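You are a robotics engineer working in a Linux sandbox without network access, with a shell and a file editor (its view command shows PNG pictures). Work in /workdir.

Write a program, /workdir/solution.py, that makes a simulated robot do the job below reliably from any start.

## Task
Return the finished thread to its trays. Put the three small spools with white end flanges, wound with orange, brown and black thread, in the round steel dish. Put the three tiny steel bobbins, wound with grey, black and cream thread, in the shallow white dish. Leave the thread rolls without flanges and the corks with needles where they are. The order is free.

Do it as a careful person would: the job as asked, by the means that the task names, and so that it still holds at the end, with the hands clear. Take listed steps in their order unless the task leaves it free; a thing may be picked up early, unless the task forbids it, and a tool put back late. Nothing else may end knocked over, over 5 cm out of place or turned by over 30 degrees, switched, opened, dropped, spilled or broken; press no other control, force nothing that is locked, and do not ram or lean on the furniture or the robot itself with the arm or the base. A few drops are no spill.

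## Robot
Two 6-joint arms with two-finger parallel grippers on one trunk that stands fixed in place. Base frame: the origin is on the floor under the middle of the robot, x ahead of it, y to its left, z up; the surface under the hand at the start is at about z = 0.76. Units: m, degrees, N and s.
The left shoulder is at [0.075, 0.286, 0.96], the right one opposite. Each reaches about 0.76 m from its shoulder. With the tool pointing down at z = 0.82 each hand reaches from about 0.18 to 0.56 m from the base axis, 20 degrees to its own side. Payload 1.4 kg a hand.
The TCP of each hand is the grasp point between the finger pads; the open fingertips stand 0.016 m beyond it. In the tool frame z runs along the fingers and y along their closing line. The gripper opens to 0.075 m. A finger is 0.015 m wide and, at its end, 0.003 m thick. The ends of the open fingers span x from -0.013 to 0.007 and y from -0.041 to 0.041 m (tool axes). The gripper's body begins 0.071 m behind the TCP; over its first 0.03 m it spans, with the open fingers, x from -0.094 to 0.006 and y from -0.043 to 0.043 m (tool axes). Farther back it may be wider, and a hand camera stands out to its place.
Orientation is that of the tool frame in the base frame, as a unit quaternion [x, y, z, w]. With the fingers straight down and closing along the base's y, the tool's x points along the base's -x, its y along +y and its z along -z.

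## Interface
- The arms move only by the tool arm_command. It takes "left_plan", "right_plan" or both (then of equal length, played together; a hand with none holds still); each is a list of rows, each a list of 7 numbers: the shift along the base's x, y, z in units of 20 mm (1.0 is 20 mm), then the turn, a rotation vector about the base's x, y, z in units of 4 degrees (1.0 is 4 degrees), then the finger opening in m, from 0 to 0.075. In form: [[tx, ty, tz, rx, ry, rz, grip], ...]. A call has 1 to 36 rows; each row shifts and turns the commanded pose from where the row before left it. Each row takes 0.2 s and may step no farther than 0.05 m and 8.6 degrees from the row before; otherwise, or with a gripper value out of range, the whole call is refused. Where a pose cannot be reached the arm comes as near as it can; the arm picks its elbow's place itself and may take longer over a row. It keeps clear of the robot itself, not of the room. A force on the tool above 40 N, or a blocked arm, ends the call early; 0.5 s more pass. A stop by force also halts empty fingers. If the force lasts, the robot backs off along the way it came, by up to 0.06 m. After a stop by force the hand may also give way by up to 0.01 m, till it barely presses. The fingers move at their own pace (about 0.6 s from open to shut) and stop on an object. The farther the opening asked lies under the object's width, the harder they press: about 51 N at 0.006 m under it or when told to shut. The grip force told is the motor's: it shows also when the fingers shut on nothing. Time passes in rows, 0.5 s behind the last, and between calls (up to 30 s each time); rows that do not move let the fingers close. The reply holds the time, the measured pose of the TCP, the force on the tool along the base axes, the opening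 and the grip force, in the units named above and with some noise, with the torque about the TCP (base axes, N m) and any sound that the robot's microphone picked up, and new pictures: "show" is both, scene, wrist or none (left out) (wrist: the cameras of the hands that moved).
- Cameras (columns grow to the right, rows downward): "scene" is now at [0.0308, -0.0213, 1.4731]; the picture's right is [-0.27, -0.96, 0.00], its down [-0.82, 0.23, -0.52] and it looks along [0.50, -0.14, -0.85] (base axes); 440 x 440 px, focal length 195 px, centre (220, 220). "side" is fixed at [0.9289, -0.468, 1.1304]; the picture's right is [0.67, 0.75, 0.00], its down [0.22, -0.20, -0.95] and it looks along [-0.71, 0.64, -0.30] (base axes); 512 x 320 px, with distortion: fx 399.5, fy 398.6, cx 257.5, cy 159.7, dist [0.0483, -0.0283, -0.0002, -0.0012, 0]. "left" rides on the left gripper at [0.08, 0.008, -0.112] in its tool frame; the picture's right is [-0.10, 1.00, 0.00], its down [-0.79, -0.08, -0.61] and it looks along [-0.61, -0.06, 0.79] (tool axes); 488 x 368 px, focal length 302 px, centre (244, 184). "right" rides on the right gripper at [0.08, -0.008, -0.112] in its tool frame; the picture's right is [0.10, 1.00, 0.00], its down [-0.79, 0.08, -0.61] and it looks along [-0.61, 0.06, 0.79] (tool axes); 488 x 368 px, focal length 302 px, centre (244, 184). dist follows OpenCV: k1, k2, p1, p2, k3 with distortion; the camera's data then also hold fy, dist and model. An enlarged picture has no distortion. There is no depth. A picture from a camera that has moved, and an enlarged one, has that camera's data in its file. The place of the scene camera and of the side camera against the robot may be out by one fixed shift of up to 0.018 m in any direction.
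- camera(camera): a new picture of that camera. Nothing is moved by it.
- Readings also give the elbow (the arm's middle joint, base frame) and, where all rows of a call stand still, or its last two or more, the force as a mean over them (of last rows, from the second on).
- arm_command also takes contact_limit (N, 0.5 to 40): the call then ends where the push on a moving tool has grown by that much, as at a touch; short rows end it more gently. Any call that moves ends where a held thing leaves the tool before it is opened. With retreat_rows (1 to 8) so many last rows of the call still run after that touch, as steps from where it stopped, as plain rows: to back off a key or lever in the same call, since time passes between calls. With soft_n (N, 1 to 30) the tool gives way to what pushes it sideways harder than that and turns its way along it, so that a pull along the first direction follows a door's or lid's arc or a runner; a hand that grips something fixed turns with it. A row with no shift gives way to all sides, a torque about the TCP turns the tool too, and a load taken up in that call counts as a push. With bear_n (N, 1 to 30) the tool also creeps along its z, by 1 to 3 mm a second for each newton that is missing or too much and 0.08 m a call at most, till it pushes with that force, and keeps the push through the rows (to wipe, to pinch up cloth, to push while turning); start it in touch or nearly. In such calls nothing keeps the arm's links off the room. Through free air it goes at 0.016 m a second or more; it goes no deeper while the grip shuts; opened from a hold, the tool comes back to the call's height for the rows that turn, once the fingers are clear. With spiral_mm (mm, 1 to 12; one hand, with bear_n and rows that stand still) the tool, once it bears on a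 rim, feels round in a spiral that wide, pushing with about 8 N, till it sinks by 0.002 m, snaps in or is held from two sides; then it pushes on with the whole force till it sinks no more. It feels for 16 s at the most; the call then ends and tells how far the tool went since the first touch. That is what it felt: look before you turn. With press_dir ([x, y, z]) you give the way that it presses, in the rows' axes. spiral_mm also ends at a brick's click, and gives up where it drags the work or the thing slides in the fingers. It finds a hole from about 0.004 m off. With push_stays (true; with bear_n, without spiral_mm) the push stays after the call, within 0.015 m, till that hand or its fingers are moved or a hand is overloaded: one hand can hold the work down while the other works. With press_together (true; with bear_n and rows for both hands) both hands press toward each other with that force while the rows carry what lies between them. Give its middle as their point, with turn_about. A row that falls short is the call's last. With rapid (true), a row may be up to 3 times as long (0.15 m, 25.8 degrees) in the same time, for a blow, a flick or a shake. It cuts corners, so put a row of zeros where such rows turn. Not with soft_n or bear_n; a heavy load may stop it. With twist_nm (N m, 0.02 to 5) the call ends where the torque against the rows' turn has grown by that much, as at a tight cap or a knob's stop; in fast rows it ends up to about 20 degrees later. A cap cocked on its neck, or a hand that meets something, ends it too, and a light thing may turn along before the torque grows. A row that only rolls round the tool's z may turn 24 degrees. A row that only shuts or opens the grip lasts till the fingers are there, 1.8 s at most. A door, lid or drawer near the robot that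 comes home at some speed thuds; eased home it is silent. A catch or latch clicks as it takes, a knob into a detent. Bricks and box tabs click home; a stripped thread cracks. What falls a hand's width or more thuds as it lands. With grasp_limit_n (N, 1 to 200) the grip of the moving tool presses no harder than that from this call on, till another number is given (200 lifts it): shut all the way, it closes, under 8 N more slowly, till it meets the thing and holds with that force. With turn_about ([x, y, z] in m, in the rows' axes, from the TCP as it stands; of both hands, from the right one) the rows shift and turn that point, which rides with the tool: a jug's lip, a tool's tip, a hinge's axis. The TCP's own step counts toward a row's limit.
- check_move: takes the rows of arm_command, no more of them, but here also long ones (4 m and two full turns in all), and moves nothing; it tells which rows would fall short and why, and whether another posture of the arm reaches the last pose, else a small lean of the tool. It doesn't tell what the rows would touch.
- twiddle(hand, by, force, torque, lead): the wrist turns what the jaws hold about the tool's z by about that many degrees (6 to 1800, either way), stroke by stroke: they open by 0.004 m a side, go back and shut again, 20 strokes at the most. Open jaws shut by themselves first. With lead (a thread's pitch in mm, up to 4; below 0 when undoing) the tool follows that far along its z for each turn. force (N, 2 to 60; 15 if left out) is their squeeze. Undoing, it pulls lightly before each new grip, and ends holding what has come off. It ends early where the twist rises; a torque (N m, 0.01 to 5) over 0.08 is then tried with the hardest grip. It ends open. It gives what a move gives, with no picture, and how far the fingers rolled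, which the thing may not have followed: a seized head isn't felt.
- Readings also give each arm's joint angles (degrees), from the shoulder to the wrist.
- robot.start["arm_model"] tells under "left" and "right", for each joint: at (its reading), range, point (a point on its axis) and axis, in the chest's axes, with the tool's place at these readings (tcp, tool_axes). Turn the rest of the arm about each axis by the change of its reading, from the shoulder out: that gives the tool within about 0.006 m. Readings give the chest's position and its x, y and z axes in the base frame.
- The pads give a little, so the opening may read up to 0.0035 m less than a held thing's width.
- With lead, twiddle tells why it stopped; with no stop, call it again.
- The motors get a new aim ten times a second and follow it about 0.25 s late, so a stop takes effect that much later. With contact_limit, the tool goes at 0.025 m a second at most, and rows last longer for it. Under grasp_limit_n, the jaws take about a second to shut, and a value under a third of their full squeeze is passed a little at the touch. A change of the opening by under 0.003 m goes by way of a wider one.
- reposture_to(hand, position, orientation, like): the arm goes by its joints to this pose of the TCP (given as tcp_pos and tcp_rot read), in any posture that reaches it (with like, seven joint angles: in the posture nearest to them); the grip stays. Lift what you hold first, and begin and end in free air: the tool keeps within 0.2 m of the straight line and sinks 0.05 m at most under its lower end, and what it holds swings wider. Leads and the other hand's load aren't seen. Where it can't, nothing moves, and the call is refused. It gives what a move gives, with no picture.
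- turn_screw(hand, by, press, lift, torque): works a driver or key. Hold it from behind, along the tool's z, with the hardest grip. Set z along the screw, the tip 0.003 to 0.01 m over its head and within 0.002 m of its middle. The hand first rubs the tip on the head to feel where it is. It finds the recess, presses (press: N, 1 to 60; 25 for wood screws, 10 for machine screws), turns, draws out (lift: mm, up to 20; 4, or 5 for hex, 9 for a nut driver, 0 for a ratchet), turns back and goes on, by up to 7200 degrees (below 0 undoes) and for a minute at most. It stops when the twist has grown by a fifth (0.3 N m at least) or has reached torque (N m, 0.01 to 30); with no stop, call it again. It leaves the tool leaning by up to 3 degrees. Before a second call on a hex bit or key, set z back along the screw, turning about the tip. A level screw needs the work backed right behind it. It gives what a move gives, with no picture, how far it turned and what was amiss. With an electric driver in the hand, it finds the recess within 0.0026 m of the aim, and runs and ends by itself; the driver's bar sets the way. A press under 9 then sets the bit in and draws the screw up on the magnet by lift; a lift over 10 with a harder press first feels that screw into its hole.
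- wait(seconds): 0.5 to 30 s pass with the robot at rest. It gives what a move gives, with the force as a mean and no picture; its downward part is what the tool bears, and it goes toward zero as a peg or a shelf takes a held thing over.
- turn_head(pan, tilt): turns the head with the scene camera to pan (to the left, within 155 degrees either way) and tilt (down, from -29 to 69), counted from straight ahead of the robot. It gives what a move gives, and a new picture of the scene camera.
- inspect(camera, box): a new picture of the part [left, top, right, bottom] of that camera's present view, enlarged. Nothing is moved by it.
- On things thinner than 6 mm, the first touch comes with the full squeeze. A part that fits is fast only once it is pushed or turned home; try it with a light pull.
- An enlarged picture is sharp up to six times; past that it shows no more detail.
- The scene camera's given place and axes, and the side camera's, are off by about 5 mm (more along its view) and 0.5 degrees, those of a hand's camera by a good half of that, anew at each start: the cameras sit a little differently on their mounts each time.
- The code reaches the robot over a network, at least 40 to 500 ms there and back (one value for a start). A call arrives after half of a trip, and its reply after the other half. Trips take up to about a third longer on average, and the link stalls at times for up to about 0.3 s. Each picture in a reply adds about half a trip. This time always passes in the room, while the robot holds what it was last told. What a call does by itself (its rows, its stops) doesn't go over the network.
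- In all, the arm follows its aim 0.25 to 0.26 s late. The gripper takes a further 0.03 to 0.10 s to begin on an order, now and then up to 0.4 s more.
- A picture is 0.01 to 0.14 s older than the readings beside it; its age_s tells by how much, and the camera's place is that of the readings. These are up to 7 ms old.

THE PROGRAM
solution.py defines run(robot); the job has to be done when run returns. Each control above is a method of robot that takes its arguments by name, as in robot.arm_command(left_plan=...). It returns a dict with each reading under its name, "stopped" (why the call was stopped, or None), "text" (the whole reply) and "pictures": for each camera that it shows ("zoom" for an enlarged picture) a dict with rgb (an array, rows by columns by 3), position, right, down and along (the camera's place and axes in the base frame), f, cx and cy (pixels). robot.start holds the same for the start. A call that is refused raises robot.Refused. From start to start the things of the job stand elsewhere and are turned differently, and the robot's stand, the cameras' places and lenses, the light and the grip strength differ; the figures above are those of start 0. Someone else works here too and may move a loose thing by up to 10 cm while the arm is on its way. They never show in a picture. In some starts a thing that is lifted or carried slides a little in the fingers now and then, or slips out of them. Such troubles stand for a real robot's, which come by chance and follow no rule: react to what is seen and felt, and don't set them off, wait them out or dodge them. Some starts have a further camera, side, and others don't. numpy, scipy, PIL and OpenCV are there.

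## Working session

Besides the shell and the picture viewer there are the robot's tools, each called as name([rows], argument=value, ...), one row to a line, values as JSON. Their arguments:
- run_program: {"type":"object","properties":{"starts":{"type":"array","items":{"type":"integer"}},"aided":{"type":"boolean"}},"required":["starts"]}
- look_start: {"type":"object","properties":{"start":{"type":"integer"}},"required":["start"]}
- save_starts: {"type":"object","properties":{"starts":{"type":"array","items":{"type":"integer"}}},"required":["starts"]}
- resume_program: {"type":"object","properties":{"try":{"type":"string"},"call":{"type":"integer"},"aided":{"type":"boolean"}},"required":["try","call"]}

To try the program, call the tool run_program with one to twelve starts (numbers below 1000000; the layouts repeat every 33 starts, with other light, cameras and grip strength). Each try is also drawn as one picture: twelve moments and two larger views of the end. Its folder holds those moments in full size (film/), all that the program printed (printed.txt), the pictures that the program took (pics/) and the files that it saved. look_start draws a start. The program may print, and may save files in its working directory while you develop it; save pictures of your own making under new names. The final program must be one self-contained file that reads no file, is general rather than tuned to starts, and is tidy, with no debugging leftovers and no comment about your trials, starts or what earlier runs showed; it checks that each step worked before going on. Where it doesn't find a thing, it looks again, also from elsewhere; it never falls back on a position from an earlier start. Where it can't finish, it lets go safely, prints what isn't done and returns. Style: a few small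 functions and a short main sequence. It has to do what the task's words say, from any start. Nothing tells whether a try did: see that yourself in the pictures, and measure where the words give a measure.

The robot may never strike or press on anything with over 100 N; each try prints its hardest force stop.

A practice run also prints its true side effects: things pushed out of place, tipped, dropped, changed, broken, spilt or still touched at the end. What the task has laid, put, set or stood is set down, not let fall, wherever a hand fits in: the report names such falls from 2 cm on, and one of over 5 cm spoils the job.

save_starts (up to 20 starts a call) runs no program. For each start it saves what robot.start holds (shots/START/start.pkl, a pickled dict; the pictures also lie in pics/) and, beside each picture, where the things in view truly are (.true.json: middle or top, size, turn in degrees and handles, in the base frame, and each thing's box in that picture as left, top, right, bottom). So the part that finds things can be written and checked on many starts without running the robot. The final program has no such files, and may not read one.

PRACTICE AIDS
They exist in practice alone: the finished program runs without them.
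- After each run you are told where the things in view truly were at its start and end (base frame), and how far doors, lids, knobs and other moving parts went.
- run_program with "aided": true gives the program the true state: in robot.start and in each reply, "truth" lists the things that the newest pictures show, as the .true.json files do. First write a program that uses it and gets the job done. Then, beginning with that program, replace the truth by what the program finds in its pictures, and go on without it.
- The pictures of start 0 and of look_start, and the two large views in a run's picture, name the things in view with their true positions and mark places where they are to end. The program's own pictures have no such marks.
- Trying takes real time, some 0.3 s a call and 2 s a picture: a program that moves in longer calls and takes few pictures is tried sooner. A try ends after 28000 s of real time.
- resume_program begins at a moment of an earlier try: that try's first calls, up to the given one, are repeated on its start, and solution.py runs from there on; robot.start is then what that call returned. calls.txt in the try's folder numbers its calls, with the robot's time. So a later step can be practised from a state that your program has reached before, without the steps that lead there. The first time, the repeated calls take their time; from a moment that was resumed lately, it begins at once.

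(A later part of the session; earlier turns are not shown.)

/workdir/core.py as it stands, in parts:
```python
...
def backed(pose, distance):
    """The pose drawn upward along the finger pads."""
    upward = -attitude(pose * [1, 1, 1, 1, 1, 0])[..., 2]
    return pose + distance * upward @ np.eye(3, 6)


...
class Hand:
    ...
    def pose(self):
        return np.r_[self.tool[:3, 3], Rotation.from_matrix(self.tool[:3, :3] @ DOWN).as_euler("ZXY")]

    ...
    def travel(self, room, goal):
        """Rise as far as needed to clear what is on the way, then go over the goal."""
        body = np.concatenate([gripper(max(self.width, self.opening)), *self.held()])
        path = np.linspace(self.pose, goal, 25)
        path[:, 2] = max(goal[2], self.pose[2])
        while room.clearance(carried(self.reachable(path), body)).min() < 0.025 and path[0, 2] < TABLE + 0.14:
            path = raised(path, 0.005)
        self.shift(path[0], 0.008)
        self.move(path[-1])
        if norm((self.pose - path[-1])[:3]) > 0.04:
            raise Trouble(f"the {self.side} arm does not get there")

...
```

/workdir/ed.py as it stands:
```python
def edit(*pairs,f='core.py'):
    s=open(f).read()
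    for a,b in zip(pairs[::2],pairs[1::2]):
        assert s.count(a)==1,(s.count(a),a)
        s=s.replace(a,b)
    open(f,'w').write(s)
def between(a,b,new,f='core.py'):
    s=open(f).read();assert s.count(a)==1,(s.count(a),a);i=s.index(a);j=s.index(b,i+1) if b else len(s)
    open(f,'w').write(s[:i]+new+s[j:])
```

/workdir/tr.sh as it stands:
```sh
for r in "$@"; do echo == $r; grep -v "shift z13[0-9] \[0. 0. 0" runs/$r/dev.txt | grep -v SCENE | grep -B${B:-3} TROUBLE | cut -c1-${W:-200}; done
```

```bash
cd /workdir && grep -E "SCENE|GRASP|RELEASE|steel" runs/043_start1003/dev.txt | cut -c1-110 | head -40; echo; grep -v "shift z13[0-9] \[0. 0. 0" runs/043_start1006/dev.txt | sed -n '/FAULT carry/,$p' | cut -c1-170 | head -56
```

```text
[20 16s] SCENE (40, 58) st[411.8 129.2  21. ]U 0.60 | wh[548.2 108.7  12. ]U 0.79 | sp[418.7  -4.8  17. ]174/0
[20 16s] GRASP left [340.1  -3.9  25.  -96.6   0.   -0. ] open 66 cost 3.8
[31 85s] RELEASE steel dish [375.4 113.9  39.6  26.2   1.   -1.4] cost 0.3
[54 114s] SCENE (40, 58) st[320.1 142.   21. ]U 0.70 | wh[548.2 108.7  12.1]U 0.85 | sp[352.8  27.3  17. ]172/
[54 114s] GRASP left [350.9  26.9  24.1  -7.7   7.7   2.2] open 50 cost 3.3
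[67 176s] RELEASE steel dish [291.5 122.7  43.3 -64.6 -11.4  -0.4] cost 0.6
[89 197s] SCENE (40, 58) st[320.1 141.9  21. ]U 0.70 | wh[548.2 108.8  12. ]U 0.85 | sp[418.7  -4.9  17. ]174/
[89 197s] GRASP left [416.   -4.7  21.8  -2.4  -0.1  -8.5] open 55 cost 0.6
[101 255s] RELEASE steel dish [322.9 107.9  41.3 -79.7  -2.   -2.6] cost 0.8
[105 269s]   fit steel dish [-8.1  2.7 -1.2] 0.69 1.00
[107 273s]   fit steel dish [-0.3  0.3  0.5] 0.72 1.09
[131 303s] SCENE (40, 58) st[319.9 141.8  21.1]U 0.72 | wh[548.2 108.7  12.1]U 0.83 | sp[352.8  28.3  17. ]171
[131 303s] GRASP left [480.1   1.2  21.6  -5.8  -0.7 -26.3] open 52 cost 4.3
[143 365s] RELEASE steel dish [293.  164.9  42.4 -79.4  -0.  -20.1] cost 2.8
[143 365s] RELEASE table [432.  -40.5  27.2 -56.7   0.2 -22.2] cost 10.8
[173 416s] SCENE (40, 58) st[319.9 141.8  21.1]U 0.75 | wh[548.2 108.7  12. ]U 0.84 | sp[434.4 -43.2  17. ]123
[173 416s] GRASP left [ 435.9  -41.6   26.6 -145.1    5.    -1.8] open 69 cost 2.4
[185 480s] RELEASE steel dish [353.6 136.3  48.4   9.9  -5.4  -3.5] cost 0.9
[189 497s]   fit steel dish [  4.7 -15.5   5.3] 0.57 0.98
[191 502s]   fit steel dish [-0.2  0.4  0.3] 0.61 1.00
[215 530s] SCENE (40, 58) st[320.3 141.5  21.1]U 0.72 | wh[548.2 108.7  12. ]U 0.83 | sp[352.6  28.1  17. ]171
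[215 530s] GRASP left [396.4 -99.4  18.8 -36.8   0.  -17.3] open 38 cost 3.9
[224 588s] RELEASE white dish [525.4 105.5  31.7   1.4  -5.4 -17.3] cost 0.6
[254 634s] SCENE (40, 58) st[320.1 141.6  21.1]U 0.73 | wh[548.2 108.7  12. ]U 0.82 | sp[352.8  28.1  17. ]171
[254 634s] GRASP left [447.3 -99.5  24.3 -73.9   0.7 -28.4] open 28 cost 4.6
[267 701s] RELEASE white dish [ 536.   126.2   39.4 -120.1   10.4   -1. ] cost 0.4
[297 749s] SCENE (40, 58) st[320.4 141.5  21.1]U 0.72 | wh[548.2 108.7  12. ]U 0.78 | sp[352.7  28.3  17. ]171
[297 749s] GRASP right [ 485.  -108.4   25.2  -85.6    0.6   10.8] open 27 cost 2.5
[310 810s] RELEASE white dish [552.1  83.4  36.9 148.6 -29.2   4.1] cost 1.4
[342 866s] SCENE (40, 58) st[320.2 141.8  21.1]U 0.74 | wh[548.2 108.7  12. ]U 0.73 | sp[352.6  28.3  17. ]171
[342 866s] GRASP left [352.9  30.2  25.  -98.1   0.    0.6] open 67 cost 1.1
[355 932s] RELEASE steel dish [302.9 178.5  45.3 -63.   -0.9  -0.3] cost 0.3
[359 945s]   fit steel dish [-1.6 -9.2 -1.3] 0.85 0.96
[361 950s]   fit steel dish [-0.3 -0.4  0.3] 0.83 0.79
[385 979s] SCENE (40, 58) st[320.  142.1  21. ]U 0.78 | wh[548.2 108.6  12.1]U 0.73 | sp[302.6 176.4  31. ]27/

[241 665s] FAULT carry bobbin [511.6   0.7  84.6 -49.3  -1.8 -24.6]
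[242 667s]   shift z85 [0. 0. 0.] F [3.7, -2.1, -0.8]
[243 673s] TROUBLE the fingers are empty
[263 691s] SCENE (40, 58) st[463.7 126.7  21.1]U 0.64 | wh[599.6 104.7  12. ]U 0.74 | sp[459.7 169.9  31. ]179/0 26.98 | sp[499.5 118.9  31. ]76/0 13.66 | sp[448.7 108.8 
[263 691s] GRASP left [463.9  44.4  25.8  -0.9  18.5 -31.2] open 39 cost 74.1
[266 723s]   look 0.41 off [ 6.8  1.5 -5. ] skew [-1.   0.7  1.8] at [464.7  31.5  93.7  -0.8  17.3 -32.9]
[266 723s]   fit bobbin [ 0.  -0.1 -0.1] 0.86 0.68
[268 729s]   look 0.38 off [ 6.7  0.7 -4.9] skew [-0.9  0.6  1.8] at [464.   32.9  66.8  -1.   18.4 -31.5]
[268 729s]   fit bobbin [-0.1 -0.5 -0.1] 0.78 0.55
[269 735s]   shift z38 [ 0.1 -0.3  0.1] F [-0.5, 0.2, -0.2]
[270 736s]   look 0.43 off [ 6.9  1.7 -4.6] skew [-1.   0.8  1.8] at [464.   40.4  38.6  -0.8  18.4 -31.5]
[270 736s]   fit bobbin [ 0.4 -0.  -0. ] 0.77 0.62
[270 736s]   shift z37 [-0.3 -0.2  1.4] F [-0.3, -0.7, 0.1]
[271 742s]   shift z26 [-0.3  0.3  0.4] F [-0.2, -0.1, 0.5]
[271 742s]   shift z26 [-0.3  0.3  0.4] F [-0.2, -0.1, 0.5]
[272 748s]   grip 0.0 -> 20.5 [463.1  49.7  27.1  -0.6  19.8 -31.2]
[272 748s] RELEASE white dish [580.2  92.1  40.6 -54.7  11.9 -25.3] cost 0.9
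[273 752s]   shift z52 [-2.9 -0.4 -9.2] F [1.8, -1.4, -0.1]
[273 752s] FAULT lift bobbin [460.2  49.3  42.8  -0.9  19.4 -30.2]
[276 760s]   shift z86 [-0.8 -1.7  0. ] F [2.7, -2.9, -3.2]
[277 763s] NOTE stopped in row 10 (left hand): the held thing left the tool; the commanded pose is now the measured one []
[277 763s] TROUBLE the fingers are empty
[296 778s] SCENE (40, 58) st[529.4 132.2  21. ]U 0.51 | wh[651.2  83.   12. ]U 0.69 | sp[502.  163.3  31. ]41/0 17.27 | sp[537.7 107.9  31. ]109/0 15.01 | bo[641.8  97.6 
[296 778s] GRASP right [ 532.8 -110.2   25.2  -90.6    1.9    8.5] open 27 cost 0.9
[299 812s]   look 0.70 off [ 7.8 -5.9 -0.4] skew [-0.1 -1.3 -2.4] at [ 532.8 -112.1   94.   -90.8    1.2    8.7]
[299 812s]   fit bobbin [-0.4 -0.5  0. ] 0.79 0.50
[301 817s]   look 0.69 off [ 7.1 -5.8  0.8] skew [ 0.2 -1.3 -2.3] at [ 529.9 -110.3   65.8  -90.6    1.9    9. ]
[301 817s]   fit bobbin [-0.3  0.4 -0.1] 0.63 0.47
[302 822s]   shift z48 [-0.5  0.4  0.8] F [4.2, 1.0, -0.6]
[303 823s]   look 0.67 off [ 7.4 -5.7  0. ] skew [-0.  -1.3 -2.3] at [ 531.8 -109.7   47.7  -90.5    1.7    8.6]
[303 823s]   fit bobbin [-0.5  0.1  0.2] 0.78 0.45
[303 823s]   shift z47 [0.2 0.3 0.6] F [-0.5, -0.4, -0.3]
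[304 828s]   shift z36 [-0.6  0.3  0.3] F [2.3, 0.1, -1.5]
[305 831s]   shift z25 [0.4 1.6 2.5] F [5.1, 1.2, -1.0]
[306 834s]   shift z25 [-0.1 -1.8 -2.8] F [-7.2, -2.3, -0.3]
[307 836s]   grip 0.0 -> 10.7 [ 533.8 -110.7   22.7  -90.4    2.     8.8]
[307 836s] RELEASE white dish [629.6  64.5  34.4 106.6 -42.7 -22.7] cost 4.3
[308 841s]   shift z94 [-0.7 -0.5 -2.5] F [-0.9, -0.2, -0.5]
[312 856s]   fit white dish [ 4.4 -1.7  2.5] 0.73 0.61
[314 861s]   fit white dish [ 0.2  1.  -0.9] 0.71 0.52
[315 865s]   shift z59 [-0.  -1.  -2.4] F [0.3, 1.1, 0.3]
[316 868s]   shift z34 [-0.1  0.1  1.5] F [0.4, 0.6, 0.3]
[316 868s]   shift z34 [0.  0.  1.5] F [0.4, 0.6, 0.3]
[317 870s]   grip 19.7 -> 19.9 [629.5  64.5  35.9 106.7 -43.  -22.4]
[319 876s]   grip 0.0 -> 0.1 [599.9  54.2  76.1 106.8 -42.6 -22. ]
[339 894s] SCENE (40, 58) st[529.4 132.3  21. ]U 0.49 | wh[650.8  82.8  12. ]U 0.72 | sp[502.2 163.4  31. ]42/0 17.56 | sp[538.  107.8  31. ]109/0 14.64 | bo[474.8  50.9 
[339 894s] GRASP left [ 475.6   52.    18.6 -125.     0.     2.9] open 38 cost 5.6
[342 929s]   look 0.39 off [ 6.1  5.5 -2. ] skew [0.8 0.7 3.1] at [ 474.5   55.7   89.6 -123.7   -1.     4.5]
[342 929s]   fit bobbin [-1.5 -0.  -0.1] 0.52 0.32
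[344 935s]   look 0.24 off [ 7.6  5.5 -1.9] skew [0.8 0.7 3.1] at [ 475.6   51.    60.3 -124.9    0.2    2.9]
[344 935s]   fit bobbin [ 0.4 -0.9 -0.2] 0.48 0.38
[346 944s]   shift z32 [-0.7  0.7 -2.5] F [-1.2, 2.2, -0.3]
[347 945s]   look 0.20 off [ 7.2  6.4 -1.8] skew [0.8 0.7 3.1] at [ 475.    52.6   29.2 -125.1    0.2    3.1]
[347 945s]   fit bobbin [ 0.2 -0.2 -0.1] 0.26 0.11
[347 945s]   shift z31 [-0.8  0.8 -1.3] F [-0.2, 0.1, -1.0]
[348 949s]   shift z19 [0.5 0.1 0.3] F [3.3, -2.7, -1.2]
```

```bash
cd /workdir && B=4 bash tr.sh 043_start1002 043_start1001 | cut -c1-200; grep SCENE runs/043_start1001/dev.txt | head -4 | cut -c1-420; B=14 bash tr.sh 043_start1008 | tail -15
```

```text
== 043_start1002
[71 199s]   grip 0.0 -> 33.3 [455.4 -55.8  21.8  -0.9   2.2  -5.9]
[71 199s] RELEASE steel dish [448.8  46.8  41.3 137.3 -11.1  -0.5] cost 2.5
[72 203s]   shift z43 [1.3 0.8 2.3] F [-0.9, -0.4, 0.2]
[72 203s] FAULT lift spool [456.7 -55.   45.5  -0.8   2.4  -6. ]
[74 208s] TROUBLE the fingers are empty
--
[182 488s]   shift z25 [ 0.9 -0.2  1.6] F [-2.2, -0.8, -0.4]
[183 491s]   grip 0.0 -> 11.0 [ 488.7 -157.1   27.5  105.1    0.5    8.3]
[183 491s] RELEASE white dish [572.3  36.3  39.3 146.8 -24.5   6.8] cost 1.2
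[184 496s]   shift z84 [ 0.1 -1.  -4.2] F [1.8, 1.1, -0.1]
[185 499s] TROUBLE the right arm does not get there
--
[210 556s]   shift z30 [ 0.4 -0.3  0.5] F [-0.1, 0.6, -0.8]
[210 556s]   shift z30 [0.  0.  0.5] F [-0.1, 0.6, -0.8]
[211 558s]   grip 20.0 -> 20.2 [ 355.  -305.7   30.9   12.6   -0.4    0.3]
[213 564s]   grip 0.0 -> 0.0 [ 354.5 -305.6   91.    12.5   -0.4    0.5]
[213 564s] TROUBLE FAULT
== 043_start1001
[31 92s] RELEASE steel dish [430.2 105.6  43.   43.1   0.1   0.2] cost 0.3
[32 98s]   shift z88 [-2.3  1.3 -3. ] F [-4.2, 3.1, -0.6]
[33 101s] FAULT carry spool [413.1  63.   89.3 -97.    0.9 -15.1]
[34 102s]   shift z89 [0. 0. 0.] F [-0.1, 0.1, -1.9]
[35 110s] TROUBLE the fingers are empty
--
[200 555s]   grip 0.0 -> 0.0 [547.1  92.   86.1 -73.2  33.2   8.6]
[219 571s] GRASP left [539.9 119.   52.  102.3  21.7  41.1] open 75 cost 46.2
[222 606s]   look -0.03 off [-0.1 -2.9  4. ] skew [-1.4 -2.5  0.1] at [550.9 121.1 121.5 102.4  21.9  41. ]
[222 606s]   fit spool [ 9.9  5.7 -1.7] 0.14 0.05
[222 606s] TROUBLE the spool is not where it was
[20 18s] SCENE (40, 58) st[459.5 133.2  21. ]U 0.71 | wh[595.5 112.   12. ]U 0.78 | sp[464.9   0.   17. ]173/0 18.70 | sp[386.3  -0.3  17. ]173/0 13.72 | sp[530.4   5.   17. ]175/0 13.05 | bo[454.7 -61.7   5.5]U 17.35 | bo[ 494.6 -101.7   10.4]14/0 14.82 | bo[ 530.3 -104.    10.4]4/0 11.83
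[54 124s] SCENE (40, 58) st[459.6 133.2  21. ]U 0.70 | wh[595.4 112.   12. ]U 0.80 | sp[464.7  -0.   17. ]173/0 18.69 | sp[530.    4.6  17. ]175/0 13.05 | bo[454.8 -61.7   5.5]U 17.65 | bo[ 494.5 -101.7   10.4]15/0 14.01 | bo[ 530.2 -104.    10.4]4/0 12.40
[96 238s] SCENE (40, 58) st[459.6 133.4  21. ]U 0.72 | wh[595.5 112.   12. ]U 0.77 | sp[466.5 166.6  31. ]70/0 22.38 | sp[530.4   5.1  17. ]176/0 14.52 | bo[454.8 -61.6   5.5]U 18.00 | bo[ 494.6 -101.8   10.4]14/0 14.58 | bo[ 530.3 -104.    10.4]3/0 12.46
[137 348s] SCENE (40, 58) st[459.6 133.5  21. ]U 0.74 | wh[595.4 112.   12. ]U 0.80 | sp[466.5 166.5  31. ]69/0 18.72 | sp[485.6 117.7  31. ]176/0 15.45 | bo[454.8 -61.6   5.5]U 17.76 | bo[ 494.5 -101.7   10.4]14/0 14.50 | bo[ 530.3 -104.1   10.4]4/0 12.90
[309 866s] FAULT carry bobbin [435.2 -68.5  82.1 -54.4   0.4  -1. ]
[310 868s]   shift z82 [0. 0. 0.] F [-1.6, -1.2, -0.8]
[311 876s] TROUBLE the fingers are empty
[329 892s] GRASP right [459.2 -94.9  27.1  -5.3  17.2 -23.8] open 49 cost 62.4
[332 926s]   look 0.57 off [ 9.8 -9.9 -7.9] skew [-0.8  4.5 -1.8] at [ 457.2 -105.4   90.    -5.6   17.6  -23.2]
[332 926s]   fit bobbin [-0.1  0.8 -0.2] 0.44 0.41
[334 932s]   look 0.52 off [ 10.  -10.6  -8. ] skew [-0.7  4.3 -1.7] at [ 458.8 -103.2   68.1   -5.1   17.5  -24.2]
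[334 932s]   fit bobbin [ 0.4  0.9 -0. ] 0.48 0.27
[336 940s]   shift z40 [ 1.3  0.6 -0.4] F [-3.9, -1.0, 0.6]
[337 941s]   look 0.41 off [  9.8 -10.1  -8.9] skew [-0.8  3.8 -1.4] at [460.1 -96.3  38.4  -4.5  17.4 -24.6]
[337 941s]   fit bobbin [ 0.5  0.3 -0.1] 0.67 0.60
[339 950s]   shift z39 [1.3 0.5 2.3] F [-1.0, -0.1, 0.3]
[340 953s]   shift z27 [1.6 0.5 0.6] F [-0.6, -0.9, 0.4]
[340 953s]   shift z27 [1.6 0.5 0.6] F [-0.6, -0.9, 0.4]
[341 957s] TROUBLE the fingers are empty
```

```bash
cd /workdir && python3 - <<'E'
from ed import *
edit('''        """Rise as far as needed to clear what is on the way, then go over the goal."""''','''        """Draw back as high as needed to clear what is on the way, then go over the goal."""''',
'''        path = np.linspace(self.pose, goal, 25)
''','''        path = np.linspace(backed(self.pose, max(goal[2] - self.pose[2], 0)), goal, 25)
''')
E
cp core.py core_v19.py; cat core.py harness.py > solution.py
```

```text
(no output)
```

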